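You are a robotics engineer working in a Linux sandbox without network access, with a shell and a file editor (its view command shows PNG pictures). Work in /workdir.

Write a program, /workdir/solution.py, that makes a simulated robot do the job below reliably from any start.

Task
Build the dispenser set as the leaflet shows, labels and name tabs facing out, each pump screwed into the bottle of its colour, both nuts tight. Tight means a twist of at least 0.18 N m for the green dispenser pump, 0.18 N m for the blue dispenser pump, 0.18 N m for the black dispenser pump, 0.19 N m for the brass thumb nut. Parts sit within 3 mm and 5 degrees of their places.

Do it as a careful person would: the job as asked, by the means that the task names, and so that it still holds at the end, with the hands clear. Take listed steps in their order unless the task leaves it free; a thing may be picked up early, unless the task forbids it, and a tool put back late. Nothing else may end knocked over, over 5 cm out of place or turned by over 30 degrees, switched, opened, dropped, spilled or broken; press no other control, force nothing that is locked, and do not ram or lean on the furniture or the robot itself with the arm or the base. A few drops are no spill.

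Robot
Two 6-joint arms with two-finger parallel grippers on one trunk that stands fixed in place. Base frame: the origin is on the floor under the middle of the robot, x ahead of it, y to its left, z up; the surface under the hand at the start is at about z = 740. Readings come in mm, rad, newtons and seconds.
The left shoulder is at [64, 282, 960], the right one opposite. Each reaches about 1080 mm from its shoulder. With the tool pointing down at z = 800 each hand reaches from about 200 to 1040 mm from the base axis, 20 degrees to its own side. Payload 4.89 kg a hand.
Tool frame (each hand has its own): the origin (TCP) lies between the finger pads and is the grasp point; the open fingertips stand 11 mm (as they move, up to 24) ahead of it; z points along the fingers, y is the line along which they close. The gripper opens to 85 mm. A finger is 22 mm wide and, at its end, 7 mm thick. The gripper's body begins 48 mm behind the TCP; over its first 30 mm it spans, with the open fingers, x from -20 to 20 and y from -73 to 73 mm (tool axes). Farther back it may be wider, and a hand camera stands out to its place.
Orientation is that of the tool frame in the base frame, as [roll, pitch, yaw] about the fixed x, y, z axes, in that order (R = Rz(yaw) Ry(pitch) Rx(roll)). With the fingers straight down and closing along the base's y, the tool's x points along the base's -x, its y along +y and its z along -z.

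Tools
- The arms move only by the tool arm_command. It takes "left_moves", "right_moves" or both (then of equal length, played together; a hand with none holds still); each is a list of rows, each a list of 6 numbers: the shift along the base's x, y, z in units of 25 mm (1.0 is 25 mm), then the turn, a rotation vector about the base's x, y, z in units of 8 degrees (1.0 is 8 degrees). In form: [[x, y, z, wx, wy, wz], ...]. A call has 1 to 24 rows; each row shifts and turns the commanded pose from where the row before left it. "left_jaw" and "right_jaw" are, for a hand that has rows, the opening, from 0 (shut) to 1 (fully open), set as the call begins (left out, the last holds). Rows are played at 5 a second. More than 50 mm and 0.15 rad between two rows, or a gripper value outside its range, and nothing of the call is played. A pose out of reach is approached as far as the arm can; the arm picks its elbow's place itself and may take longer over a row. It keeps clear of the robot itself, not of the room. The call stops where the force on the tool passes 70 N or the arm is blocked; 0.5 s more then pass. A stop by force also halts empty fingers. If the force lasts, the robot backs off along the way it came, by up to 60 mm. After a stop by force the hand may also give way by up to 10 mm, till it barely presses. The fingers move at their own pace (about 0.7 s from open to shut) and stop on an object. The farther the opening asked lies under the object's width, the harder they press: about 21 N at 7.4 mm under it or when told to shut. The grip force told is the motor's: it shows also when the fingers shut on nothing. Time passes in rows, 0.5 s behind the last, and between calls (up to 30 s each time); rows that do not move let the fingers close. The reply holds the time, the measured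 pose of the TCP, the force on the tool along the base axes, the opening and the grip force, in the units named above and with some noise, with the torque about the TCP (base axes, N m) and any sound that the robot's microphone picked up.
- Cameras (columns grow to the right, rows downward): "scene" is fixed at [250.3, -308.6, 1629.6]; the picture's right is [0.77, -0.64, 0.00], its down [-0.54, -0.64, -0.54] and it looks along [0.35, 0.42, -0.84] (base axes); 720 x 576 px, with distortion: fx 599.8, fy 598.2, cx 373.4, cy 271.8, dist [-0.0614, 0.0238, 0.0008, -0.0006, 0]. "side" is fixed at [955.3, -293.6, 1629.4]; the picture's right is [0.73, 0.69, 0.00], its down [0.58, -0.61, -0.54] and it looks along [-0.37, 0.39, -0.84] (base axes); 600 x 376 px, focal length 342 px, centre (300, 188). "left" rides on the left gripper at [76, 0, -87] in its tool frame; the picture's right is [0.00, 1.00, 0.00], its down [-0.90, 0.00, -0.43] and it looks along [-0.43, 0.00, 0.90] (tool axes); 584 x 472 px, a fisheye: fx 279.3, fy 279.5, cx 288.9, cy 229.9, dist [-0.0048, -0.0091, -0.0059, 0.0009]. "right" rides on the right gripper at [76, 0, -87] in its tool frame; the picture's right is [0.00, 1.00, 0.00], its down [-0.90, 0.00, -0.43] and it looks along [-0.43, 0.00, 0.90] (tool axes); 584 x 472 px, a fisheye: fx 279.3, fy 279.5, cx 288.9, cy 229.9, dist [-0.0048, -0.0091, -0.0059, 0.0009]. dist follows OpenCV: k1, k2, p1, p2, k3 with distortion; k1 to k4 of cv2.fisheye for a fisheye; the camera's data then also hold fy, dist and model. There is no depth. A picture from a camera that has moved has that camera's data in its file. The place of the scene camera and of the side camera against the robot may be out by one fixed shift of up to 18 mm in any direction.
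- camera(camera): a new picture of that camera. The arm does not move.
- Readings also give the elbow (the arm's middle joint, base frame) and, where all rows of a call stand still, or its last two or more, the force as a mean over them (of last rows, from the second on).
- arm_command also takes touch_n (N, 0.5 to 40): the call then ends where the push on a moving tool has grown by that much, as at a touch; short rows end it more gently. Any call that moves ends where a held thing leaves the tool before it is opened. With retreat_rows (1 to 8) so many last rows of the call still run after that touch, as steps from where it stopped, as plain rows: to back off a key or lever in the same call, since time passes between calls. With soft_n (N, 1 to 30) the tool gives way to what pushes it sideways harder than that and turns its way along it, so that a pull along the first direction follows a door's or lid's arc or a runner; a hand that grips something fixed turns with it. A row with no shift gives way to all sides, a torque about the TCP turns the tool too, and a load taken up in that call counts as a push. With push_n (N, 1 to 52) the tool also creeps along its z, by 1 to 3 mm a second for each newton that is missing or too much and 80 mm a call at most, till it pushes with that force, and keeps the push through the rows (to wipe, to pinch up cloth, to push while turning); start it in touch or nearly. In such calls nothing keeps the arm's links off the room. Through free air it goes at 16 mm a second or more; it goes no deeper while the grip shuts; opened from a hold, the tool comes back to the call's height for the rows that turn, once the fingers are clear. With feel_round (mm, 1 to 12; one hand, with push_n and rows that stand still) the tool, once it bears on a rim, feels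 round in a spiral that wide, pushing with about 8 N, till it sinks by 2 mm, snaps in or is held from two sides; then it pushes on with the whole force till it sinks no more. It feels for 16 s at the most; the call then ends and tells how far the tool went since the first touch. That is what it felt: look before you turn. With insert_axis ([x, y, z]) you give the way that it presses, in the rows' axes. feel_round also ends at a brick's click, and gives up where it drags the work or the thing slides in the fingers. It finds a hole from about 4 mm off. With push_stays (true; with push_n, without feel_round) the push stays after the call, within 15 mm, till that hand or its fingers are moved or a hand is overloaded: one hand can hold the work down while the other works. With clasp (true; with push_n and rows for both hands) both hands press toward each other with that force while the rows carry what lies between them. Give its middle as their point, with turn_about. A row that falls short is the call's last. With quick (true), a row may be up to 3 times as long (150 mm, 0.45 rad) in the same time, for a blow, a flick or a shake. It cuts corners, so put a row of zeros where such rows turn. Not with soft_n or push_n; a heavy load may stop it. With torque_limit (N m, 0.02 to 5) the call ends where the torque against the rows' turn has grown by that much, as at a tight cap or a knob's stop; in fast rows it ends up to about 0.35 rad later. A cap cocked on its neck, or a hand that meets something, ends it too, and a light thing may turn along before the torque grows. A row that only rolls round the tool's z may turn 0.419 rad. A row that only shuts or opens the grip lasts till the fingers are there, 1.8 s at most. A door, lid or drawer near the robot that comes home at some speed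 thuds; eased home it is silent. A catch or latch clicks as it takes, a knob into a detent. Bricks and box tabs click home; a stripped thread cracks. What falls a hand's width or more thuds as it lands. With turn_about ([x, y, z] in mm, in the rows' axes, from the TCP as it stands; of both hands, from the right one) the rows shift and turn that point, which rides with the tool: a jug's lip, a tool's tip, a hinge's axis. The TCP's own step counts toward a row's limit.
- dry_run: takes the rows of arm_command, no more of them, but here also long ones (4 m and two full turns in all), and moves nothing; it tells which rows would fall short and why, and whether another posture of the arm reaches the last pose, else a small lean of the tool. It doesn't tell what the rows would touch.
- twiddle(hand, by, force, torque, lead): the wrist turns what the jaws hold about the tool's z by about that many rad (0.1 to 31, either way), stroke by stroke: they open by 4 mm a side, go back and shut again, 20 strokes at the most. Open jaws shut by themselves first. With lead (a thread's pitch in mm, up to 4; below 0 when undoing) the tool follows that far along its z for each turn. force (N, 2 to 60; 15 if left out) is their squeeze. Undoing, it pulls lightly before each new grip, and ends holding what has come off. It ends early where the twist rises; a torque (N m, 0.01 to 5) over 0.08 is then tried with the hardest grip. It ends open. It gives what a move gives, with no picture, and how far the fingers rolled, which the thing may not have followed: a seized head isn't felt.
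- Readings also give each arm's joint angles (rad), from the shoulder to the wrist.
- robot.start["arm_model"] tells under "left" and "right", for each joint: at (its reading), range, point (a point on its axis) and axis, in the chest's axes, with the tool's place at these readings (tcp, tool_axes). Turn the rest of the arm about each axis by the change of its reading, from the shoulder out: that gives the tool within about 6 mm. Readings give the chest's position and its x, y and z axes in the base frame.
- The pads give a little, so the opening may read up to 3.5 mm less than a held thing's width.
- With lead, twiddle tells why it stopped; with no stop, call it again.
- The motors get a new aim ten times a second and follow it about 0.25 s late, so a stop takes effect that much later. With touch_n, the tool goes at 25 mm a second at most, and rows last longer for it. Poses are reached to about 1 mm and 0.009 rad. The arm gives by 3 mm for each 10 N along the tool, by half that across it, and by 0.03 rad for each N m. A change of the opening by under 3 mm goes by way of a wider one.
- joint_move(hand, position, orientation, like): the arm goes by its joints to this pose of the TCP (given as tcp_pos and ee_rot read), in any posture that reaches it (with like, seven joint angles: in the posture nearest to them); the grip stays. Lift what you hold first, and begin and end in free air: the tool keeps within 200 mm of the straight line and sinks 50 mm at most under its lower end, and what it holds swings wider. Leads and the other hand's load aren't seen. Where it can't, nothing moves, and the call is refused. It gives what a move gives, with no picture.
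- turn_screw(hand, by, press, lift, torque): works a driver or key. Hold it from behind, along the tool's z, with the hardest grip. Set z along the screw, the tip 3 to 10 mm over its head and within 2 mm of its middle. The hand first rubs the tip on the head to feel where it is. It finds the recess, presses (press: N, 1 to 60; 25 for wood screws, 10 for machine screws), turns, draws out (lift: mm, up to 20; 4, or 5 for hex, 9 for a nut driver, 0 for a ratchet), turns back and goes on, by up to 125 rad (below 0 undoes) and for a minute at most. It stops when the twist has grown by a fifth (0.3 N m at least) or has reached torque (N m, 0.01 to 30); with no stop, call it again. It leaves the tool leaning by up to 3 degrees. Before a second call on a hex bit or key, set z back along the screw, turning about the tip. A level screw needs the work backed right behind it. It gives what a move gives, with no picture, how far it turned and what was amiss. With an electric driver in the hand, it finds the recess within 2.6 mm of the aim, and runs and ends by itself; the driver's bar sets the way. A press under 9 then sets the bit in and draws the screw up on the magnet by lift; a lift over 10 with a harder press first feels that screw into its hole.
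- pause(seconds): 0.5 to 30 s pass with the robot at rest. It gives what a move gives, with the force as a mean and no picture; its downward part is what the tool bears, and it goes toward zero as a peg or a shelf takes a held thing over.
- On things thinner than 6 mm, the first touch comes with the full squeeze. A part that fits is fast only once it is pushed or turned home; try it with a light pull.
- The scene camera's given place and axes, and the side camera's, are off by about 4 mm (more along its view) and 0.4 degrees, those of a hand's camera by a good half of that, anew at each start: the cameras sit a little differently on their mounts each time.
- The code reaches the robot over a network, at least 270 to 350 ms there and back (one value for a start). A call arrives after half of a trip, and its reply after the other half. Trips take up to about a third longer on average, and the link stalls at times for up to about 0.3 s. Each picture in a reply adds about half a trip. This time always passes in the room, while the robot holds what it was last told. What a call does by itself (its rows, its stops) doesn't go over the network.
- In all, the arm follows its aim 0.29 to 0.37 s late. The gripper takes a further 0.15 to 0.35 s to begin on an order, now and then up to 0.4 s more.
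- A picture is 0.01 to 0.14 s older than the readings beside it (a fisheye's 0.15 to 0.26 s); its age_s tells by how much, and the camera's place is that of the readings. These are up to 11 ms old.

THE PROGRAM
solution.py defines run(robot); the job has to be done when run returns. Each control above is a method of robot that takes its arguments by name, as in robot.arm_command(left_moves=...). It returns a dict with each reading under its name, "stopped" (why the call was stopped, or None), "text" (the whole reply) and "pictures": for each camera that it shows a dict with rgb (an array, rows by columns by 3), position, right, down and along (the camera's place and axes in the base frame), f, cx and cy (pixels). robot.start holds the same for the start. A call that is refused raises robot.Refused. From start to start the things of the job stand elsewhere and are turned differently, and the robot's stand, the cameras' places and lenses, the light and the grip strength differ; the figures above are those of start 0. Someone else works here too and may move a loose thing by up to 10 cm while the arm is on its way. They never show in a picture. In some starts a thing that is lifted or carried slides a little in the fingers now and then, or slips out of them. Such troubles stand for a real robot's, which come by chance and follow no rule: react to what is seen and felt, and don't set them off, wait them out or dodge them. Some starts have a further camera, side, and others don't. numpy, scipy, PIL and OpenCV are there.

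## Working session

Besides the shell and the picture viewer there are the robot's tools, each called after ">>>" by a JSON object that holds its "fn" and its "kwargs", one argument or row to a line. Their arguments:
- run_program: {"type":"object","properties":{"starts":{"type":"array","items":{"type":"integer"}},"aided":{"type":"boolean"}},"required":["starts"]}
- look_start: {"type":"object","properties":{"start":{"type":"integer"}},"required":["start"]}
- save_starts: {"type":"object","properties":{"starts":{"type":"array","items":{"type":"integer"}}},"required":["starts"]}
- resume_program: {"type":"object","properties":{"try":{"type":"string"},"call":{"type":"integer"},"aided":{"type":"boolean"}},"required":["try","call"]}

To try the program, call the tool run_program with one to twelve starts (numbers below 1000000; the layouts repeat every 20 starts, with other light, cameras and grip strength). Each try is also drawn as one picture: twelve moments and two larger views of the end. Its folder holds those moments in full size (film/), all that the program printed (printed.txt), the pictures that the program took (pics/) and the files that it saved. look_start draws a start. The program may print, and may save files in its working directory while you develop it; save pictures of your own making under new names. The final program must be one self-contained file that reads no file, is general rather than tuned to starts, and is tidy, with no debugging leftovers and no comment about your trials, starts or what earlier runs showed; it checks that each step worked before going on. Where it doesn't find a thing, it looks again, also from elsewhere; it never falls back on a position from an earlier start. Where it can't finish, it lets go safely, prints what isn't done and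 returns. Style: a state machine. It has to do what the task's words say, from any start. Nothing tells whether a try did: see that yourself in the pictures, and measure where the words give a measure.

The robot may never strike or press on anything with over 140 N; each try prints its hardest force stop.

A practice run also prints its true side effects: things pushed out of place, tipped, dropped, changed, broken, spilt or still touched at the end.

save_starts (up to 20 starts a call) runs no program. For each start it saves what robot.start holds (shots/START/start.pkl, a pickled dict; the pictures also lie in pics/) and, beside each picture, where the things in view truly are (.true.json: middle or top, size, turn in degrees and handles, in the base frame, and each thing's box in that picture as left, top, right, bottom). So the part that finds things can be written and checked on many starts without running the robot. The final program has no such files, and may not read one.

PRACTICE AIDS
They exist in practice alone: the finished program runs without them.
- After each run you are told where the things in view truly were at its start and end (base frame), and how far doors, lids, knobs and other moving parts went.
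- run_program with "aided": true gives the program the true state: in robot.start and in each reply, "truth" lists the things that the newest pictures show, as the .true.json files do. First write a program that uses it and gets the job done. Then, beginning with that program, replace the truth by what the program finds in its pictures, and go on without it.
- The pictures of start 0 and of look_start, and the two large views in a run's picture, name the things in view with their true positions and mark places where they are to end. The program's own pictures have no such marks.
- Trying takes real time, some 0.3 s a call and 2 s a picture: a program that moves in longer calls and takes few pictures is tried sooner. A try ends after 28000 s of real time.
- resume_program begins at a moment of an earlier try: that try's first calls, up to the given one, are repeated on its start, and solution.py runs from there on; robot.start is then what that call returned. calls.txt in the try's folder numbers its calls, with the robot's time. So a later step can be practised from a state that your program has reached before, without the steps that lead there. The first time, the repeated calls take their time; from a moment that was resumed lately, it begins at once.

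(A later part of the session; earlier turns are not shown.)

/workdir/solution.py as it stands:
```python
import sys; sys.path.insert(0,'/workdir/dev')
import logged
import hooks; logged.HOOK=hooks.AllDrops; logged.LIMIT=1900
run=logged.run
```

View /workdir/v/a.png

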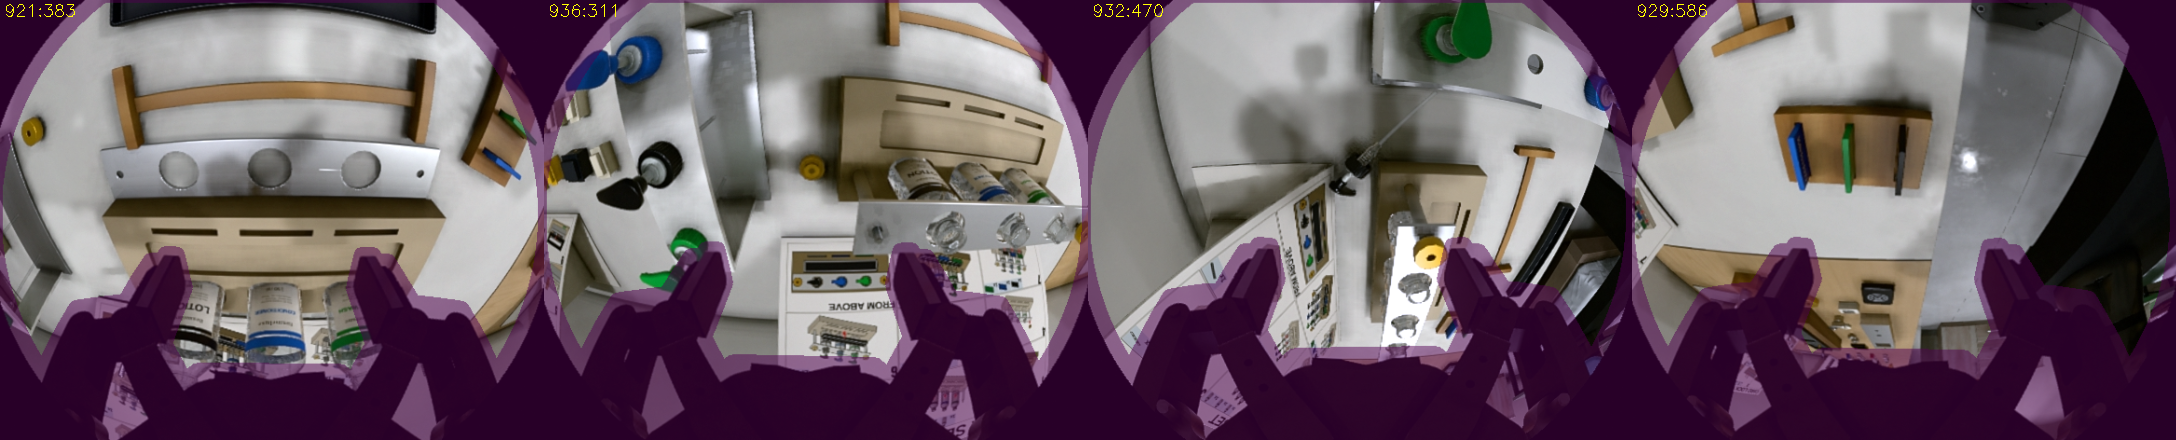

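```bash
cd /workdir && dev/build && cmp solution.py sol_034.py && echo same && wc -l solution.py && ls && awk 'length>120' solution.py | head
```

```text
same
2442 solution.py
__pycache__
dev
pics
runs
shots
sol_018.py
sol_024.py
sol_025.py
sol_026.py
sol_030.py
sol_034.py
solution.py
src
src_v1
src_v2
src_v3
src_v4
src_v5
src_v6
src_v7
src_v8
start0
tt.py
v
```

```bash
cd /workdir && sed -n 1,520p solution.py
```

```text
import enum
import functools
import itertools
from collections import Counter, namedtuple

import cv2
import numpy as np
from scipy.spatial import ConvexHull
from scipy.spatial.transform import Rotation

# Lengths are in mm and angles in degrees, unless a name says otherwise.

# --------------------------------------------------------------------------
# Geometry
# --------------------------------------------------------------------------

X, Y, Z = np.eye(3)


def turn(vector):
    """The rotation matrix of a rotation vector."""
    return cv2.Rodrigues(np.radians(np.asarray(vector, float)))[0]


def turn_of(matrix):
    """The rotation vector of a rotation matrix."""
    return Rotation.from_matrix(matrix).as_rotvec(degrees=True)


def wrap(angle, period=360.0):
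    return (angle + period / 2) % period - period / 2


def dot(first, second):
    return np.einsum("...i,...i", first, second)


def length(vector):
    return np.sqrt(dot(vector, vector))


def unit(vector):
    return vector / (length(vector)[..., None] + 1e-12)


def heading(vector):
    return float(np.degrees(np.arctan2(vector[1], vector[0])))


class Pose:
    """A frame: its origin p, and its axes as the columns of R."""

    def __init__(self, p=(0, 0, 0), R=None):
        self.p = np.array(p, float)
        self.R = np.eye(3) if R is None else np.array(R, float)

    def __matmul__(self, other):
        return Pose(self.at(other.p), self.R @ other.R)

    def __repr__(self):
        x, y, z = self.p
        return f"[{x:.1f}, {y:.1f}, {z:.1f}] yaw {self.yaw:.1f} tilt {self.tilt:.1f}"

    def at(self, points):
        return np.asarray(points, float) @ self.R.T + self.p

    def inv(self):
        return Pose(-self.p @ self.R, self.R.T)

    def shifted(self, shift):
        return Pose(self.p + shift, self.R)

    def at_height(self, z):
        return Pose([self.p[0], self.p[1], z], self.R)

    def turned(self, vector, about=None):
        """Turned about the outer frame's axes, through a point (or its own origin)."""
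        about = self.p if about is None else about
        matrix = turn(vector)
        return Pose(about + matrix @ (self.p - about), matrix @ self.R)

    def nudged(self, step):
        """Shifted by step[:3] and turned by step[3:], in its own axes."""
        return self @ Pose(step[:3], turn(step[3:]))

    def step_to(self, other):
        """The step with which nudged() gives the other pose."""
        relative = self.inv() @ other
        return np.r_[relative.p, turn_of(relative.R)]

    @property
    def yaw(self):
        return heading(self.R[:, 0])

    @property
    def tilt(self):
        return float(np.degrees(np.arccos(np.clip(self.R[2, 2], -1, 1))))


def level(x, y, z, yaw=0.0):
    return Pose([x, y, z], turn(yaw * Z))


def pointing_down(yaw=0.0, lean=0.0):
    """Tool axes. At yaw 0 the fingers close along y; a lean points them towards +x."""
    return turn(yaw * Z) @ turn(-lean * Y) @ np.diag([-1.0, 1.0, -1.0])


def corners(xs, ys, zs):
    return np.array(list(itertools.product(xs, ys, zs)), float)


def disc(centre, radius, step):
    """The points of a level grid around a centre, the nearest first."""
    ticks = np.arange(-(radius // step), radius // step + 1) * step
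    shifts = corners(ticks, ticks, [0])
    shifts = shifts[np.argsort(length(shifts), kind="stable")]
    return centre + shifts[length(shifts) <= radius]


def skin(block, spacing):
    """Points all over the convex hull of a set of points."""
    hull = ConvexHull(block)
    points = [block[hull.vertices]]
    for a, b, c in block[hull.simplices]:
        count = int(length(np.array([a - b, b - c, c - a])).max() / spacing * 2) + 1
        u, v = np.triu_indices(count + 1)
        points.append((np.outer(u, a) + np.outer(v - u, b) + np.outer(count - v, c)) / count)
    points = np.vstack(points)
    return points[np.unique(np.rint(points / spacing), axis=0, return_index=True)[1]]


def balls(points, radius):
    """Rows of x, y, z and radius."""
    return np.c_[points, np.full(len(points), float(radius))]


class Solid:
    """A box whose upright edges are rounded. A single number for an axis is a half size."""

    def __init__(self, xs, ys, zs, radius=0.0, frame=Pose()):
        self.bounds = np.array([(-span, span) if np.isscalar(span) else span for span in (xs, ys, zs)], float)
        self.radius, self.frame = radius, frame
        self.middle = frame.at(self.bounds.mean(1))
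        self.half = np.ptp(self.bounds, axis=1) / 2
        self.extent = abs(frame.R) @ self.half

    def moved(self, pose):
        return Solid(*self.bounds, self.radius, pose @ self.frame)

    def distance(self, points):
        over = abs((points - self.middle) @ self.frame.R) - self.half
        flat, up = over[..., :2] + self.radius, over[..., 2]
        side = length(np.maximum(flat, 0)) + np.minimum(flat.max(-1), 0) - self.radius
        return np.hypot(np.maximum(side, 0), np.maximum(up, 0)) + np.minimum(np.maximum(side, up), 0)

    def far_side(self, eye, rays):
        """How far from the eye each ray leaves the solid; endless if it misses."""
        half = self.half - 0.15 * self.radius * (X + Y)
        start, rays = (eye - self.middle) @ self.frame.R, rays @ self.frame.R + 1e-9
        enters, leaves = (-start / rays - abs(half / rays)).max(-1), (-start / rays + abs(half / rays)).min(-1)
        return np.where(leaves > np.maximum(enters, 0), leaves, np.inf)

    def block(self):
        """The solid as a convex set of points."""
        core = corners(*np.outer(self.half - [self.radius, self.radius, 0], (-1, 1)))
        ring = np.array([turn(angle * Z) @ X for angle in range(0, 360, 30)]) * self.radius
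        points = np.unique((core[:, None] + ring).reshape(-1, 3).round(6), axis=0)
        return self.middle + points @ self.frame.R.T


def clearance(spheres, solids, enough):
    """How far some balls keep off the solids, counted up to what is enough."""
    points, radii = spheres[:, :3], spheres[:, 3]
    margin = radii.max() + enough
    low, high = points.min(0), points.max(0)
    middle, extent = (low + high) / 2, (high - low) / 2 + margin
    boxes = np.array([(solid.middle, solid.extent) for solid in solids]).reshape(-1, 2, 3)
    gap = enough
    for solid in itertools.compress(solids, (abs(boxes[:, 0] - middle) < boxes[:, 1] + extent).all(1)):
        near = (abs(points - solid.middle) < solid.extent + margin).all(1)
        if near.any():
            gap = (solid.distance(points[near]) - radii[near]).min(initial=gap)
    return gap


# --------------------------------------------------------------------------
# The hand's shape, in the tool frame
# --------------------------------------------------------------------------

FULL_OPENING = 85.0
CAMERA = np.array([76.0, 0.0, -87.0])


def fingertip(opening):
    """How far the fingertips stand ahead of the TCP."""
    return float(np.interp(opening, [0, 20, 28, 38, 48, 60, 72, 85],
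                           [23.7, 23.9, 23.5, 22.6, 21.2, 18.9, 15.7, 11.0]))


def gripper_blocks(opening):
    """The fingers, their links and the palm, as convex sets of points in the tool frame."""
    half, tip = opening / 2, fingertip(opening)
    knuckle_y = np.interp(opening, [0, 38, 85], [62, 67, 69])
    knuckle_z = np.interp(opening, [0, 38, 85], [-62, -75, -91])
    pad = corners((-11, 11), (half, half + 7.5), (tip, tip - 38))
    back = corners((-11, 11), (half + 6, half + 13), (tip - 6, tip - 38))
    links = np.vstack([corners((-14, 14), (half + 1, half + 13), [tip - 38]),
                       corners((-14, 14), [half + 31], [tip - 45]),
                       corners((-14, 14), [knuckle_y], [knuckle_z]),
                       corners((-20, 20), (half + 1, half + 13), [tip - 46]),
                       corners((-20, 20), (6, 30), [-84])])
    palm = np.vstack([corners((-12, 12), (-20, 20), [-49]), corners((-18, 18), (-40, 40), [-85])])
    return [block * [1, side, 1] for block in (pad, back, links) for side in (-1, 1)] + [palm]


@functools.cache
def hand_balls(opening):
    """Balls that cover the hand, with some room to spare."""
    blocks = gripper_blocks(opening) + [corners((-54, -30), (-22, 22), (-85, -121)),
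                                        corners((64, 97), (-16, 16), (-84, -115)),
                                        corners((35, 66), (-16, 16), (-105, -126)),
                                        corners((-20, 20), (-45, 45), (-85, -102)),
                                        Solid(38, 38, (-205, -102), 38).block()]
    return np.vstack([balls(skin(block, 5), 1.5) for block in blocks[:4]]
                     + [balls(skin(block, 9), 4) for block in blocks[4:]])


def backed_off(tool, rise):
    """The tool raised by so much, along a way on which the open fingers slide off what is between them."""
    closing = tool.R[:, 1]
    way = Z - closing[2] * closing
    return tool.shifted(rise * way / way[2])


def viewpoint(target, distance, bearing, slant):
    """The tool pose whose camera looks at a target along a bearing, slant degrees off the vertical."""
    axes = pointing_down(bearing, slant - 15)
    return Pose(target - distance * pointing_down(bearing, slant)[:, 2] - axes @ CAMERA, axes)


# --------------------------------------------------------------------------
# Pictures, and fitting a part's edges to them
# --------------------------------------------------------------------------

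# Weights of red, green and blue whose sum rises on the way off a thing of that colour.
TINTS = {"green": (1.2, -1.4, 0.4), "blue": (1.2, 0.0, -1.0), "brass": (-0.7, -0.3, 1.0), "wood": (-0.6, -0.2, 1.0),
         **dict.fromkeys(("black", "gloss", "shade", "steel", "glass"), (0.33, 0.33, 0.33))}


def is_coloured(rgb, colour):
    """Which of these balanced pixels may be of that colour. Gloss is black that mirrors wood; steel mirrors all."""
    red, green, blue = np.moveaxis(rgb, -1, 0)
    if colour == "green":
        return green > 1.25 * np.maximum(red, blue) + 0.015
    if colour == "blue":
        return (blue > 1.35 * red + 0.03) & (blue > green)
    if colour == "brass":
        glaring = (green > 1) & (blue < 0.84 * green)
        return ((blue < 0.42 * green - 0.02) | glaring) & (green > 0.6 * red) & (green < red + 0.2 * glaring)
    if colour == "gloss":
        return (red < 0.3 + 0.5 * blue) & (np.maximum(green, blue) < 1.25 * red + 0.04)
    if colour == "black":
        return (rgb.max(-1) < 0.36) & (np.maximum(green, blue) < 1.25 * red + 0.04) & (red < blue + 0.14)
    return np.ones(red.shape, bool)


class Mount:
    """How a hand camera sits against its stated place, as a step for Pose.nudged."""

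    SPREAD = np.array([3.0, 3.0, 6.0, 0.4, 0.4, 0.4])

    def __init__(self):
        self.error = np.zeros(6)


class View:
    """A picture of a hand camera, balanced so that the table is grey. sight tells how far each pixel sees."""

    def __init__(self, picture, mount, tool, opening):
        left, _, right = np.linalg.svd(np.array([picture[k] for k in ("right", "down", "along")]).T)
        self.stated = Pose(picture["position"], left @ right)
        self.mount, self.tool = mount, tool
        self.focal = np.array([picture["f"], picture.get("fy", picture["f"])])
        self.centre = np.array([picture["cx"], picture["cy"]])
        self.dist = np.array(picture["dist"][:4], float)
        self.rgb = picture["rgb"].astype(np.float32)
        self.sight = self._lens_circle()
        self.hide(tool.at(block) for block in gripper_blocks(opening))
        self._balance()

    @property
    def pose(self):
        return self.stated.nudged(self.mount.error)

    def _lens_circle(self):
        rows, columns = np.indices(self.rgb.shape[:2])
        inside = np.hypot(columns - self.centre[0], rows - self.centre[1]) < 1.03 * self.focal[0]
        inside[:3] = inside[-3:] = inside[:, :3] = inside[:, -3:] = False
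        return inside * np.float32(5000)

    def _balance(self):
        pixels = self.rgb[::3, ::3][self.sight[::3, ::3] > 0] + 1
        grey = pixels.mean(1)
        bright = pixels[(grey >= np.median(grey)) & (grey <= np.percentile(grey, 97))]
        tint = np.log(bright / bright.mean(1, keepdims=True))
        cast = np.zeros(3)
        for width in (0.12, 0.08, 0.05, 0.03, 0.03):
            weight = np.exp(-0.5 * (length(tint - cast) / width) ** 2) + 1e-12
            cast = weight @ tint / weight.sum()
        self.rgb *= (np.exp(-cast) / np.percentile(grey, 80)).astype(np.float32)
        self.smooth = cv2.GaussianBlur(self.rgb, (0, 0), 0.7)

    def hide(self, blocks, margin=6):
        """Leave out what lies behind these convex sets of points."""
        for block in blocks:
            first, second = np.triu_indices(len(block), 1)
            share = np.linspace(0, 1, 6)[:, None, None]
            points = (block[first] * share + block[second] * (1 - share)).reshape(-1, 3)
            hull = cv2.convexHull(np.rint(self.project(points)).astype(np.int32))
            cv2.fillConvexPoly(self.sight, hull, 0)
            cv2.polylines(self.sight, [hull], True, 0, 2 * margin)

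    def heed(self, solids, decoys):
        """Leave out what lies behind the solids, and all that is in line with the decoys."""
        flat = (np.dstack(np.indices(self.sight.shape)[::-1, 1::3, 1::3]) - self.centre) / self.focal
        rays = np.dstack([unit(flat) * np.sin(length(flat))[..., None], np.cos(length(flat))]) @ self.pose.R.T
        sight = np.min([solid.far_side(self.pose.p, rays) for solid in solids], 0)
        for solid in decoys:
            sight[cv2.dilate(np.isfinite(solid.far_side(self.pose.p, rays)).astype(np.uint8), None) > 0] = 0
        sight = cv2.resize(sight.astype(np.float32), self.sight.shape[::-1], interpolation=cv2.INTER_NEAREST)
        self.sight = np.minimum(self.sight, sight)
        return self

    def project(self, points):
        pose = self.pose
        local = (points - pose.p) @ pose.R
        radius = np.hypot(local[..., 0], local[..., 1]) + 1e-9
        angle = np.minimum(np.arctan2(radius, local[..., 2]), 1.5)
        bent = angle * np.polyval([*self.dist[::-1], 1], angle * angle)
        return local[..., :2] * (bent / radius)[..., None] * self.focal + self.centre

    def sees(self, points, pixels):
        return sample(self.sight, pixels, cv2.INTER_NEAREST) > length(points - self.pose.p)

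    def shows(self, points, detail):
        """Which points are in sight, and near enough to make out a detail of that size."""
        return self.sees(points, self.project(points)) & (1.4 * length(points - self.pose.p) < detail * self.focal[0])

    def gaps(self, points, colour):
        """How far each point lies, across the line of sight, from the nearest patch of that colour."""
        pixels = cv2.distanceTransform((~is_coloured(self.smooth, colour)).astype(np.uint8), cv2.DIST_L2, 3)
        return sample(pixels, self.project(points), cv2.INTER_NEAREST) * length(points - self.pose.p) / self.focal[0]


def sample(image, pixels, how=cv2.INTER_LINEAR):
    """The image's values at an array of (column, row) places; zero outside of it."""
    flat = pixels.reshape(-1, 2)
    padded = np.zeros(((len(flat) // 512 + 1) * 512, 2), np.float32)
    padded[:len(flat)] = flat
    values = cv2.remap(image, padded.reshape(-1, 512, 2), None, how)
    return values.reshape(len(padded), -1)[:len(flat)].reshape(pixels.shape[:-1] + image.shape[2:])


class Edges:
    """Points along a part's edges, in its own frame.

    Each has the edge's direction (along), the way off the part (out), the normals of the faces beside
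    it and the part's colour there. It shows where just one of those faces is seen; a print has only one.
    """

    FIELDS = ("point", "along", "out", "face", "other_face", "colour")

    def __init__(self, point, along, out, face, other_face, colour):
        self.point, self.along, self.out, self.face, self.other_face = (
            np.array(np.broadcast_to(value, np.shape(point)), float) for value in (point, along, out, face, other_face))
        self.colour = np.array(np.broadcast_to(colour, len(point)))
        self.tint = np.array([TINTS[name] for name in self.colour]).reshape(-1, 3)
        self.signed = ~np.isin(self.colour, ("steel", "glass"))

    def __add__(self, other):
        return Edges(*(np.concatenate([getattr(self, name), getattr(other, name)]) for name in self.FIELDS))

    def __getitem__(self, which):
        return Edges(*(getattr(self, name)[which] for name in self.FIELDS))

    def moved(self, pose):
        return Edges(pose.at(self.point), *(getattr(self, name) @ pose.R.T for name in self.FIELDS[1:-1]), self.colour)

    def showing(self, eye):
        """Which points show from the eye (or from each of several eyes), given in the part's frame."""
        first, second = (eye @ face.T - (self.point * face).sum(1) for face in (self.face, self.other_face))
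        steep = first > 0.22 * length(eye - self.point.mean(0))[..., None]
        return np.where(self.other_face.any(1), (first > 0) != (second > 0), steep)

    def painted(self, rgb, which=slice(None)):
        """Which of these pixels, taken at some of the points, have the part's colour."""
        result = np.zeros(rgb.shape[:-1], bool)
        for name in set(self.colour):
            rows = (self.colour == name)[which]
            result[rows] = is_coloured(rgb[rows], name)
        return result


class Match:
    """The edge in one view that lies nearest to each showing point of a part."""

    STEP = 0.5

    def __init__(self, edges, pose, view, reach):
        edges = edges[edges.showing(pose.inv().at(view.pose.p))]
        pixel = view.project(pose.at(edges.point))
        along = unit(view.project(pose.at(edges.point + 0.2 * edges.along)) - pixel)
        normal = along[:, ::-1] * [1, -1]
        outward = view.project(pose.at(edges.point + 0.2 * edges.out)) - pixel
        normal *= np.where((normal * outward).sum(1) < 0, -1, 1)[:, None]
        offset, strength = self._strongest(edges, view, pixel, along, normal, reach)
        target = pixel + offset[:, None] * normal
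        seen = view.sees(pose.at(edges.point), np.stack([pixel, target])).all(0)
        found = seen & (strength > 0.035)
        self.view, self.showing, self.expected = view, len(pixel), int(seen.sum())
        self.point, self.target, self.normal = edges.point[found], target[found], normal[found]
        self.weight = np.minimum(strength[found] / 0.12, 1)

    def _strongest(self, edges, view, pixel, along, normal, reach):
        offsets = np.arange(-reach - 3, reach + 1.6, self.STEP)
        line = pixel[:, None] + offsets[:, None] * normal[:, None]
        colour = sum(sample(view.rgb, line + side * along[:, None], cv2.INTER_CUBIC)
                     for side in (-1.5, -0.5, 0.5, 1.5)) / 4
        painted = edges.painted(colour)
        value, grey = (colour[:, 3:] * edges.tint[:, None]).sum(2), colour[:, 6:-3].mean(2)
        slope = value[:, 4:] + value[:, 3:-1] - value[:, 1:-3] - value[:, :-4]
        slope = np.where(edges.signed[:, None], slope, abs(slope)) / 1.5
        before, here, after = slope[:, :-2], slope[:, 1:-1], slope[:, 2:]
        peak = (here >= before) & (here > after) & (painted[:, :-9] | painted[:, 3:-6])
        strength, offsets = np.where(peak, here, 0) / (grey + 0.15), offsets[6:-3]
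        merit = np.sqrt(np.clip(strength, 1e-9, 0.5)) * np.exp(-0.7 * (offsets / reach) ** 2)
        best = np.arange(len(pixel)), merit.argmax(1)
        fine = (after - before)[best] / (2 * np.maximum((2 * here - before - after)[best], 1e-6))
        return offsets[best[1]] + self.STEP * np.clip(fine, -0.5, 0.5), strength[best]

    def misses(self, pose):
        return ((self.view.project(pose.at(self.point)) - self.target) * self.normal).sum(1)

    def hits(self, pose, within=1.2):
        return self.weight[abs(self.misses(pose)) < within].sum()


class Fit:
    """A part's pose as fitted to its edges in some views, beginning at a guess.

    spread says how far the guess may be off (0 holds it fixed), as a step in the given frame or else
    in level axes at the part's origin. The mounts that are named are fitted along with it.
    quality is the share of the expected edge points that were found in their place, best_quality is
    that share in the two best views alone, and doubt is what is left of the spread.
    """

    def __init__(self, edges, guess, views, spread, reaches=(6, 4, 2.5, 2, 2), frame=None, mounts=()):
        self.frame, self.mounts = frame or Pose(guess.p), mounts
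        self.guess = self.frame.inv() @ guess
        spread = np.concatenate([spread] + [mount.SPREAD for mount in mounts]).astype(float)
        state = np.concatenate([np.zeros(6)] + [mount.error for mount in mounts])
        free = np.flatnonzero(spread)
        prior = np.diag(spread[free] ** -2)
        for reach in reaches:
            self.matches = [Match(edges, self._take(state), view, reach) for view in views]
            misses = self._misses(state)
            slopes = np.stack([(self._misses(state + 0.01 * np.eye(len(state))[i]) - misses) / 0.01
                               for i in free], 1)
            trust = np.concatenate([match.weight for match in self.matches])
            step = np.zeros(len(free))
            for width in reach * np.array([0.8, 0.5, 0.3, 0.25, 0.25]):
                weighted = slopes.T * trust / (1 + ((misses + slopes @ step) / width) ** 2)
                certainty = weighted @ slopes + prior
                step = -np.linalg.solve(certainty, weighted @ misses + prior @ state[free])
            state[free] += step
        self.pose = self._take(state)
        hits, expected, showing = np.array([(match.hits(self.pose), match.expected, match.showing)
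                                            for match in self.matches]).T
        self.expected = expected.sum()
        self.quality = hits.sum() / max(self.expected, 12)
        self.best_quality = np.sort(hits / np.maximum(np.maximum(expected, 0.7 * showing), 12))[-2:].mean()
        doubt = np.zeros(len(state))
        doubt[free] = np.sqrt(np.diag(np.linalg.inv(certainty)))
        self.doubt = doubt[:6]

    def _take(self, state):
        for index, mount in enumerate(self.mounts, 1):
            mount.error = state[6 * index:6 * index + 6].copy()
        return self.frame.nudged(state[:6]) @ self.guess

    def _misses(self, state):
        pose = self._take(state)
        return np.concatenate([match.misses(pose) for match in self.matches])


def contrast(edges, origins, axes, views, gap):
    """For the edges put in each of many frames: how well the colour steps across them (-1 to 1)."""
    total, count = np.zeros(len(origins)), np.zeros(len(origins))
    axes = np.broadcast_to(axes, (len(origins), 3, 3))
    for view in views:
        shown = np.flatnonzero(view.shows(origins + axes @ edges.point.mean(0), gap))
        eyes = np.einsum("ni,nij->nj", view.pose.p - origins, axes)
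        frame, which = np.nonzero(edges.showing(eyes[shown]))
        frame, points = shown[frame], edges.point[which]
        across = unit(np.cross(edges.along[which], eyes[frame] - points))
        across *= gap * np.sign(dot(across, edges.out[which]))[:, None]
        beside = np.stack([origins[frame] + dot(axes[frame], (points + side * across)[:, None]) for side in (-1, 1)])
        pixels = view.project(beside)
        seen = view.sees(beside[0], pixels).all(0)
        inside, outside = sample(view.smooth, pixels)
        rise = np.tanh(dot(np.log((outside + 0.08) / (inside + 0.08)), edges.tint[which]) / 0.3)
        rise = np.minimum(np.where(edges.signed[which], rise, abs(rise)), 0.3 + edges.painted(inside, which))
        total += np.bincount(frame, rise * seen, len(origins))
        count += np.bincount(frame, 0.4 + 0.6 * seen, len(origins))
    return total / (count + 10)


def leaders(scores, origins, axes, apart, keep):
    """The poses with the best scores, no two of them close together."""
```

```bash
cd /workdir && sed -n 520,1010p solution.py
```

```text
    """The poses with the best scores, no two of them close together."""
    best = []
    for index in np.argsort(-scores):
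        if len(best) < keep and scores[index] > 0.1 and all(length(origins[index] - pose.p) > apart for pose in best):
            best.append(Pose(origins[index], axes[index]))
    return best


def search(edges, origins, yaws, views, gap, keep=1):
    """The upright poses that suit the views best, of all at these origins and yaws."""
    found = []
    for yaw in yaws:
        scores = contrast(edges, origins, turn(yaw * Z), views, gap)
        found += [(scores[i], origins[i], turn(yaw * Z)) for i in np.argsort(-scores)[:20 * keep]]
    return leaders(*map(np.array, zip(*found)), 7 * gap, keep) if found else []


def climb(edges, origins, axes, views, gap, keep):
    """The poses that suit the views best, as reached from the most promising frames in ever smaller steps."""
    random = np.random.default_rng(0)
    levers = np.sqrt([(np.cross(edges.point, axis) ** 2).sum(1).mean() for axis in (X, Y, Z)])
    scores = contrast(edges, origins, axes, views, 1.3 * gap)
    for count, size in ((200, 1.0), (150, 1.0), (100, 1.0), (70, 0.7), (50, 0.5), (40, 0.35), (30, 0.25)):
        parents = np.repeat(np.argsort(-scores)[:count], 25)
        steps = gap * size * random.standard_t(2, (len(parents), 6)) * (random.random((len(parents), 6)) < 0.5)
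        steps[::25] = 0
        origins = origins[parents] + dot(axes[parents], steps[:, None, :3])
        axes = axes[parents] @ Rotation.from_rotvec(steps[:, 3:] / levers).as_matrix()
        scores = contrast(edges, origins, axes, views, (0.5 + 0.5 * size) * gap)
        best = scores.reshape(-1, 25).argmax(1) + np.arange(0, len(parents), 25)
        scores, origins, axes = scores[best], origins[best], axes[best]
    return leaders(scores, origins, axes, 0.6 * gap, keep)


# --------------------------------------------------------------------------
# Shapes. An outline is a pair: points in the plane z = 0, and their outward normals.
# --------------------------------------------------------------------------

NO_FACE = np.zeros(3)


def bearings(angles):
    angles = np.radians(angles)
    return np.c_[np.cos(angles), np.sin(angles), 0 * angles]


def oval(half_x, half_y, angles):
    """The outline of an ellipse, where its normals have these headings."""
    normals, size = bearings(angles), [half_x, half_y, 0]
    return unit(normals * size) * size, normals


def circle(radius, count):
    return oval(radius, radius, np.arange(count) * 360 / count)


def rectangle(half_x, half_y, spacing, radius=0.0):
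    """The outline of a rectangle with rounded corners."""
    points, normals = [], []
    for quarter in range(4):
        half_out, half_side = np.roll([half_x, half_y], quarter)
        axes = turn(90 * quarter * Z)
        straight = half_side - radius
        count = int(np.ceil(2 * straight / spacing))
        for side in (np.arange(count) + 0.5) / count * 2 * straight - straight:
            points.append(axes @ [half_out, side, 0])
            normals.append(axes @ X)
        count = int(round(radius * np.pi / 2 / spacing))
        for normal in bearings((np.arange(count) + 0.5) / max(count, 1) * 90):
            points.append(axes @ ([half_out - radius, straight, 0] + radius * normal))
            normals.append(axes @ normal)
    return np.array(points), np.array(normals)


def teardrop(radius, tip_x, tip_radius, droop):
    """The outline of a pump's head, which sinks a little towards its tip."""
    share = np.linspace(0.1, 0.95, 9)
    share = np.r_[np.zeros(13), share, np.ones(5), share]
    normals = bearings(np.r_[np.arange(90, 271, 15), [283] * 9, np.arange(-60, 61, 30), [77] * 9])
    radii = radius + share * (tip_radius - radius) + 2 * share * (1 - share)
    return normals * radii[:, None] + np.outer(share, tip_x * X) - np.outer(share ** 2, droop * Z), normals


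def rim(outline, middle, colour):
    """The edge of an opening in a level face."""
    points, normals = outline
    return Edges(points + middle, np.cross(Z, normals), normals, Z, NO_FACE, colour)


def border(outline, z, out, colour):
    """The upper or lower edge of what is printed round an upright prism."""
    points, normals = outline
    return Edges(points + z * Z, np.cross(Z, normals), out, normals, NO_FACE, colour)


def slab(outline, bottom, top, colour):
    """The upper and lower edges of an upright prism, as far as they bound it in a view."""
    points, normals = outline
    lower, upper = (Edges(points + z * Z, np.cross(Z, normals), normals + 0.3 * face, face, normals, colour)
                    for z, face in ((bottom, -Z), (top, Z)))
    return lower + upper


def flanks(outline, heights, colour):
    """The upright lines that bound a prism in a view."""
    normals = np.tile(bearings(np.arange(5, 360, 10)), (len(heights), 1))
    points = outline[0][(outline[0] @ normals.T).argmax(0)] + np.outer(np.repeat(heights, 36), Z)
    return Edges(points, Z, normals, normals @ turn(5 * Z), normals @ turn(-5 * Z), colour)


# The base's frame lies on the table under the middle pocket; the name tabs are on its -x side.
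BASE_TOP = 32.0
POCKET_PITCH = 72.0
POST_Y = 128.0
TROUGH_X = -47.0
SLOT_X = -78.0


@functools.cache
def base_edges(spacing):
    edges = slab(rectangle(61.9, 145.9, 2 * spacing), 0, BASE_TOP, "wood").moved(Pose(-30 * X))
    for y in (-POCKET_PITCH, 0, POCKET_PITCH):
        edges += rim(rectangle(19.85, 25.3, spacing, 16.3), [0, y, BASE_TOP], "shade")
        edges += rim(rectangle(3.1, 27.6, spacing), [SLOT_X, y, BASE_TOP], "shade")
    return edges


@functools.cache
def rack_edges(spacing):
    """The pumps' rack has its frame in its middle hole, with y along the row."""
    edges = slab(rectangle(28, 105.5, spacing), -4, 0, "steel")
    for y in (-70, 0, 70):
        edges += rim(circle(7.3, 12), y * Y, "steel")
    return edges + slab(rectangle(45, 105.5, spacing), -115, -111, "steel")


# --------------------------------------------------------------------------
# The parts. A part's frame has its origin under its middle, x along its length and its label on -y.
# --------------------------------------------------------------------------

# pose: the tool in the part's frame; opening: of the fingers on their way there.
Grasp = namedtuple("Grasp", "pose width opening cost")


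def pinch(point, depth, yaw, lean, width, opening, cost=0.0):
    """A grasp at a point of the part, with the fingertips going past it by a depth."""
    pose = Pose(point, pointing_down(yaw, lean)).nudged([0, 0, depth - fingertip(width), 0, 0, 0])
    return Grasp(pose, width, opening, cost)


def rolled(grasps, rolls):
    return [grasp._replace(pose=grasp.pose @ level(0, 0, 0, roll)) for grasp in grasps for roll in rolls]


def either_way(grasps):
    """These grasps, with the camera on either side."""
    return rolled(grasps, (0, 180))


def facing(pose, view):
    """The direction from a part to a camera, in the part's frame."""
    return unit(pose.inv().at(view.pose.p))


class Part:
    """What is known of one part. The subclasses describe each kind:

    solids   its shape
    stand    the shape of what it is stored in
    heights  how high over the table it stands: where it is stored, and elsewhere
    yaws     the turns at which it is searched for
    grain    the step in which it is searched for
    core     a point of it, with its colour showing within a halo of that from any side
    socket   how much of its foot is hidden once it is put in
    grasps   the ways to hold it for putting it in
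    rescues  further ways to hold it, for when it has fallen
    spins    the turns about its z that leave it the same
    flips    the axes about which a half turn leaves its edges the same
    sag      how far it can slide down or droop in the fingers and still be held
    entry    how far over where it is set on it is clear of the set
    sunk     how far over where it is set on it has found its way in
    guides   the points of it that have to find their way in
    pitch    the pitch of its thread, which runs over an angle of thread
    turning  the grasp for screwing it, which may be taken at several yaws
    """

    stand = ()
    heights = (0,)
    grain = 4.0
    socket = 0.0
    sag = 0.0
    spins = (0,)
    flips = (X, Y, Z)
    guides = ((0, 0, 0),)
    pitch, thread = 0.0, 0.0

    def __init__(self, name, colour, base, place):
        self.name, self.colour = name, colour
        self.goal, self.table = base @ level(*place, -90), base.p[2]
        self.pose = None
        self.measured = False
        self.last_seen = None
        self.stored_at = None
        self.in_the_way = False
        self.failed_takes = []
        self.snags = 0
        self.dead_ends = []
        self.taken = False
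        self.seated = False
        self.turned = 0.0
        self.tight = False
        self.finished = False
        self.lift = max(self.entry + 5 + self.sag, 22)
        self.skin = np.vstack([np.r_[solid.block(), skin(solid.block(), 8)] for solid in self.solids])
        self.edges, self.sunken_edges = self.edges_above(0.5), self.edges_above(self.socket)

    @property
    def set_on(self):
        """Where it is let go of: its goal, or the start of its thread."""
        return self.goal.turned(self.thread * Z).shifted(self.pitch * self.thread / 360 * Z)

    @property
    def askew(self):
        """By how much it is turned from the way the leaflet shows it."""
        return wrap(self.pose.yaw - self.goal.yaw)

    def seen_at(self, pose):
        """Keep where it has been seen. Till it is first taken, its stand is with it."""
        self.pose, self.last_seen = pose, pose.at(self.core)
        if not self.taken and pose.tilt < 3 and abs(pose.p[2] - self.table - self.heights[0]) < 3:
            self.stored_at = pose

    def failures(self, tool):
        """How often it could not be taken with the tool about there."""
        return sum(length(tool.step_to(failed)) < 25 for failed in self.failed_takes)

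    def is_doubtful(self, pose):
        """Whether what is seen there could not be taken, time and again: it may be a look-alike."""
        return sum(length(pose.at(self.core) - place) < 60 for place in self.dead_ends) > 1

    def top(self, pose):
        return pose.at(self.skin)[:, 2].max()

    def bottom(self, pose):
        return pose.at(self.skin)[:, 2].min()

    def is_near(self, pose, place):
        """Whether the part is about at a place, whichever way round."""
        return bool(place) and length(pose.at(self.middle) - place.at(self.middle)) < 6

    @property
    def middle(self):
        heights = self.edges.point[:, 2]
        return (heights.min() + heights.max()) / 2 * Z

    def solids_at(self, pose):
        return [solid.moved(pose) for solid in self.solids]

    def edges_at(self, pose):
        return self.sunken_edges if length(pose.p - self.goal.p) < 6 else self.edges

    def rescues_at(self, pose):
        return self.rescues

    def ways_to_sit(self):
        """How it may sit after it has been put in."""
        return [self.pose]

    def likely(self, cores, views):
        """Those of the places for its core at which most views show the part's colour."""
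        shown = np.array([view.shows(cores, 0.6 * self.grain) for view in views])
        votes = (shown & np.array([view.gaps(cores, self.colour) <= self.halo for view in views])).sum(0)
        return cores[(votes >= 2) & (votes > 0.4 * shown.sum(0))]

    def evidence(self, pose, views):
        """How much speaks for a pose against its flips."""
        return -pose.tilt

    def right_way_round(self, pose, views, expected):
        """The pose or that flip of it which the views speak for; failing that, the one nearest to what is expected."""
        ways = [pose] + [pose.turned(180 * pose.R @ axis, pose.at(self.middle)) for axis in self.flips]
        return max(ways, key=lambda way: self.evidence(way, views) + 0.03 * np.trace(way.R.T @ expected.R))


class Bottle(Part):
    BAND = (24.8, 19.6)
    solids = (Solid(24.5, 19, (0, 106), 18), Solid(13, 13, (106, 128), 13))
    yaws = (0, 60, 120)
    core, halo = 84 * Z, 22
    grasps = [pinch([0, 0, 82 + abs(lean) / 6], 8, yaw, lean, 38, opening, abs(lean - 2) + (58 - opening))
              for yaw in (0, 180) for lean in range(-48, 49, 12) for opening in (58, 48)]
    rescues = either_way([pinch(z * Z, depth, yaw, lean, width, width + room, abs(z - 66) / 2 + 28 - room - depth)
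                          for yaw, width in ((0, 38), (90, 49)) for lean in range(-135, 136, 15)
                          for z in (66, 86, 44, 22) for depth, room in ((8, 20), (8, 10), (1, 10))]
                         + [pinch(119 * Z, 3, yaw, lean, 24, opening, 98 - opening) for yaw in range(0, 360, 15)
                            for lean, opening in ((90, 38), (90, 30), (60, 30))])
    sag, entry, sunk = 32.0, 33.0, 8.0

    def edges_above(self, z):
        band = oval(*self.BAND, np.arange(0, 360, 7.5))
        return (border(band, 88.3, Z, self.colour) + border(band, 79.8, -Z, self.colour)
                + flanks(band, (81, 84, 87), self.colour))

    def stripe(self):
        """The lower edge of the stripe that heads the label."""
        return border(oval(*self.BAND, np.arange(-135, -44, 7.5)), 74.3, -Z, self.colour)

    def labelled_edges(self):
        """The band and the label's stripe, whose ends tell the bottle's yaw."""
        sides = np.repeat([-1, 1], 8)
        points, normals = oval(*self.BAND, 52.5 * sides - 90)
        heights = np.outer(np.tile(np.linspace(75.4, 76.2, 8), 2), Z)
        ends = Edges(points + heights, Z, np.cross(Z, normals) * sides[:, None], normals, NO_FACE, self.colour)
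        return self.edges + self.stripe() + ends

    def evidence(self, pose, views):
        """The label's stripe tells the front, and the glass walls tell which end is the foot."""
        def share(edges, reach):
            matches = [Match(edges, pose, view, reach) for view in views]
            return sum(match.hits(pose, 0.6 * reach) - 0.2 * match.expected for match in matches)

        walls = flanks(oval(*self.BAND, np.arange(0, 360, 5)), range(6, 50, 4), "glass")
        return share(self.stripe(), 2) + share(walls, 6) if pose.tilt < 135 else -np.inf

    def right_way_round(self, pose, views, expected):
        pose = super().right_way_round(pose, views, expected)
        return Fit(self.labelled_edges(), pose, views, [2, 2, 0, 0, 0, 8], frame=pose).pose


class Bar(Part):
    solids = (Solid(143, 24, (0, 4)),)
    stand = (Solid((-107, -95), 32, (-24, 0)), Solid((95, 107), 32, (-24, 0)), Solid(100, 5, (-24, -10)))
    heights, yaws, grain = (14, 0), range(0, 180, 6), 7.0
    core = 2 * Z
    grasps = [pinch(2 * Z, depth, 0, lean, 48, 64, abs(lean) + 9 - depth)
              for lean in (-15, 0, 15) for depth in (9, 5, 1.5)]
    rescues = [pinch([x, 0, 2], depth, 0, 0, 48, 55, abs(x) - depth) for x in (-20, 0, 20) for depth in (5, 1.5)]
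    spins = (0, 180)
    entry, sunk = 23.0, 6.0
    guides = ((POST_Y, 0, 0), (-POST_Y, 0, 0))

    def edges_above(self, z):
        edges = slab(rectangle(142.8, 23.7, 7), 0, 4, self.colour)
        points, normals = circle(16.8, 23)
        for x in (-POCKET_PITCH, 0, POCKET_PITCH):
            edges += slab((points + x * X, -normals), 0, 4, self.colour)
        return edges

    def likely(self, cores, views):
        """Steel has no colour of its own, so the bar is told by its middle hole."""
        hole = rim(circle(16.8, 12), 2 * Z, self.colour)
        return cores[np.argsort(-contrast(hole, cores, np.eye(3), views, 4))[:150]]


class Nut(Part):
    solids = (Solid(13.5, 13.5, (4, 14), 13.5), Solid(7, 7, (0, 4), 7))
    yaws = (0,)
    core, halo = 10 * Z, 5
    grasps = [pinch(7 * Z, depth - abs(lean) / 14, 0, lean, 27, opening, abs(lean) + (43 - opening))
              for lean in range(-28, 29, 7) for opening, depth in ((43, 4), (34, 1.5))]
    rescues = either_way([pinch([x, 0, z], depth, 0, lean, 27, opening, 43 - opening) for opening in (43, 34)
                          for x, z, depth, lean in ((0, 10, 3, 45), (0, 9, 5, 70), (0, 9, 6, 90), (0, 9, 5, 110),
                                                    (3.5, 2.5, 3, 135), (0, 8, 1, 160), (0, 8, 4, 180))]
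                         + [pinch([x, 0, z], 0, 0, lean, 14, 20, 40)
                            for x, z, lean in ((0, 3.5, 180), (9, -2, 150), (8, -4, 135), (5.5, -6, 120))]
                         + rolled([pinch(7 * Z, -2, 0, 90, 14, 21, 20), pinch(9 * Z, -8.5, 0, 90, 10, 22, 40)], [90]))
    spins = range(0, 360, 10)
    entry, sunk = 10.0, 3.0
    pitch, thread = 1.0, 2160.0
    turning, turning_yaws = pinch(7 * Z, 3.5, 0, 0, 27, 37), range(0, 360, 30)

    def edges_above(self, z):
        return slab(circle(12.8, 36), 3.9, 13.8, self.colour) + flanks(circle(12.8, 72), (6, 9, 12), self.colour)

    def evidence(self, pose, views):
        """Its top is plain. The boss under it shows from below by its shading, and from the side by its colour."""
        face = np.vstack([circle(radius, 24)[0] for radius in np.arange(5.5, 10)])
        plane = face + Z
        signs = []
        for view in views:
            up = facing(pose, view)[2]
            if abs(up) > 0.7:
                grey = sample(view.smooth, view.project(pose.at(face + 14 * (up > 0) * Z))).mean(1) + 1e-3
                shading = (grey - plane @ np.linalg.pinv(plane) @ grey).std() / grey.mean()
                signs.append(np.sign(up) * (1 - shading / 0.07))
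            elif abs(up) < 0.45:
                boss = sample(view.smooth, view.project(pose.at(circle(6.5, 24)[0] + 0.5 * Z)))
                signs.append(is_coloured(boss, self.colour).mean())
        return np.median(signs) if signs else 0


class Pump(Part):
    """Its frame lies under the collar, with x along the nozzle."""

    solids = (Solid(14, 14, (0, 17), 14), Solid(6, 6, (-22, 33), 6), Solid(10, 10, (33, 48), 10),
              Solid((0, 32), 5, (38, 48), 4), Solid(2.5, 2.5, (-108, 0), 2.5))
    stand = (Solid(29, 36, (-115, 0)), Solid(45, 36, (-115, -111)))
    heights, yaws = (115,), range(0, 360, 20)
    core, halo = 8 * Z, 9
    grasps = [pinch(9 * Z, depth, yaw, lean, 28, 41, abs(lean)) for yaw in (0, 180)
              for lean, depth in ((0, 3.5), (-12, 3.5), (12, 3.5), (-22, 3), (22, 3), (-32, 1.5), (32, 1.5))]
    flips = ()
    entry, sunk = 127.0, 5.0
    pitch, thread = 3.0, 536.0
    turning, turning_yaws = pinch(9 * Z, 3.5, 0, 0, 28, 39), (0, 180)

    def edges_above(self, z):
        return (slab(circle(13.6, 36), 1.6, 15.2, self.colour) + flanks(circle(13.6, 72), (4, 8, 12), self.colour)
                + slab(teardrop(8.9, 26.5, 3.1, 2), 43.5, 46.7, self.colour))

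    def ways_to_sit(self):
        """Till it is screwed on, it may be cocked, with its collar on the rim of the neck."""
        cocked = [self.pose.turned(angle * self.pose.R[:, 1]).shifted(5 * Z) for angle in (-9, 9)]
        return [self.pose] + cocked * (not self.turned)

    def rescues_at(self, pose):
        """It may lie on any side, and is taken from the upper one: round its collar, across it, or by its tube."""
        grasps = []
        for yaw in heading(-pose.R[2]) + np.arange(-48, 49, 12):
            grasps += [pinch(9 * Z, depth, yaw, lean, 28, opening, 41 - opening) for opening in (41, 35)
                       for lean, depth in ((0, 3.5), (45, 2.5), (65, 4), (90, 5), (115, 4), (135, 2.5))]
            grasps += rolled([pinch(8.5 * Z, -8, yaw, 90, 16.5, 24, 60)], [90])
            grasps += [pinch(z * Z, depth - abs(lean - 90) / 15, yaw, lean, 4.5, 9 - z // 8, 24 - 2 * depth - z)
                       for z in (-45, -70, -95) for lean in (55, 75, 90, 105, 120, 140) for depth in (12, 7, 3)]
        return either_way(grasps)


class Trough(Part):
    solids = (Solid(110, 18, (0, 2.5)), Solid((-110, -107), 18, (0, 16)), Solid((107, 110), 18, (0, 16)),
              Solid(110, (-18, -15), (0, 16)), Solid(110, (15, 18), (0, 16)))
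    yaws, grain = range(0, 180, 6), 7.0
    core, halo, socket = 8 * Z, 16, 6.0
    grasps = [pinch([108.6, 0, 12], 3.4, yaw, 18, 3, 20) for yaw in (90, 270)]
    rescues = ([pinch([x, 0, 9], 4, 0, 0, 35.5, 50, abs(x)) for x in (-50, 0, 50)]
               + either_way(pinch([108.6, 6 * side, 13], 0, 90 * side, 45, 3, 20) for side in (-1, 1)))
    spins = (0, 180)
    sag, entry, sunk = 16.0, 13.0, 2.5
    guides = ((110, 0, 0), (-110, 0, 0))

    def edges_above(self, z):
        return slab(rectangle(109.7, 17.7, 4), z, 14.9, self.colour)


class Tab(Part):
    solids = (Solid(27, 2.5, (0, 28)),)
    stand = (Solid(36, 20, (-5, 9)),)
    heights, yaws = (5, 0), range(-180, 0, 12)
    core, halo, socket = 19 * Z, 5, 8.5
    grasps = [pinch(20 * Z, depth, 90, lean, 54, 68, abs(lean - 15))
              for lean, depth in ((15, 6), (22, 5), (30, 4), (0, 8))]
    rescues = either_way([pinch([0, side * y, z], depth, 90, side * lean, 54, opening, 68 - opening)
                          for side in (-1, 1) for opening in (68, 60)
                          for y, z, depth, lean in ((0, 20, 6, 15), (-6.9, 13, 1.2, 45), (0, 14, 1.5, 90),
                                                    (-6.9, 15, 1.2, 135), (0, 8, 6, 165))]
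                         + rolled([pinch(14 * Z, 1.5, 90, lean, 28, 36, 20) for lean in (-90, 90)], [90])
                         + [pinch([x, 0, z], 0, 0, lean, 5, 16, 30) for x in (-17, 0, 17) for z in (9, 19)
                            for lean in range(0, 360, 45)])
    entry, sunk = 14.0, 3.0

    def edges_above(self, z):
        colour = "gloss" if self.colour == "black" and z == self.socket else self.colour
        return (slab(rectangle(26.6, 2.55, 3), z, 27.3, colour)
                + flanks((corners((-26.6, 26.6), (-2.5, 2.5), [0]), None), (13, 16, 19, 22, 25), colour))

    def edges_at(self, pose):
        in_its_stand = abs(self.bottom(pose) - self.table - self.heights[0]) < 2
        return self.sunken_edges if in_its_stand and pose.tilt < 20 else super().edges_at(pose)

    def evidence(self, pose, views):
        """The name is lettered across the upper half of its front."""
        rows = pose.at(corners(np.arange(-20, 20, 0.5), [-2.5], (17.5, 19, 20.5)))
        total = 0.0
        for view in views:
            if facing(pose, view)[1] < -0.35:
                grey = sample(view.smooth, view.project(rows)).mean(1).reshape(-1, 3)
                total += min((grey - cv2.blur(grey, (1, 15))).std() / (grey.mean() + 0.05) / 0.035, 3) - 1
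        return total


def leaflet_parts(base):
    """All parts with their goals, in the order of the leaflet."""
    row = (("black", -POCKET_PITCH), ("blue", 0), ("green", POCKET_PITCH))
    return ([Bottle(f"{colour} bottle", colour, base, (0, y, 6)) for colour, y in row]
            + [Bar("locking bar", "steel", base, (0, 0, 114))]
            + [Nut(f"{side} nut", "brass", base, (0, y, 118)) for side, y in (("left", POST_Y), ("right", -POST_Y))]
            + [Pump(f"{colour} pump", colour, base, (0, y, 120)) for colour, y in row]
            + [Trough("drip trough", "black", base, (TROUGH_X, 0, 26))]
            + [Tab(f"{colour} name tab", colour, base, (SLOT_X, y, 22)) for colour, y in row])


# --------------------------------------------------------------------------
```

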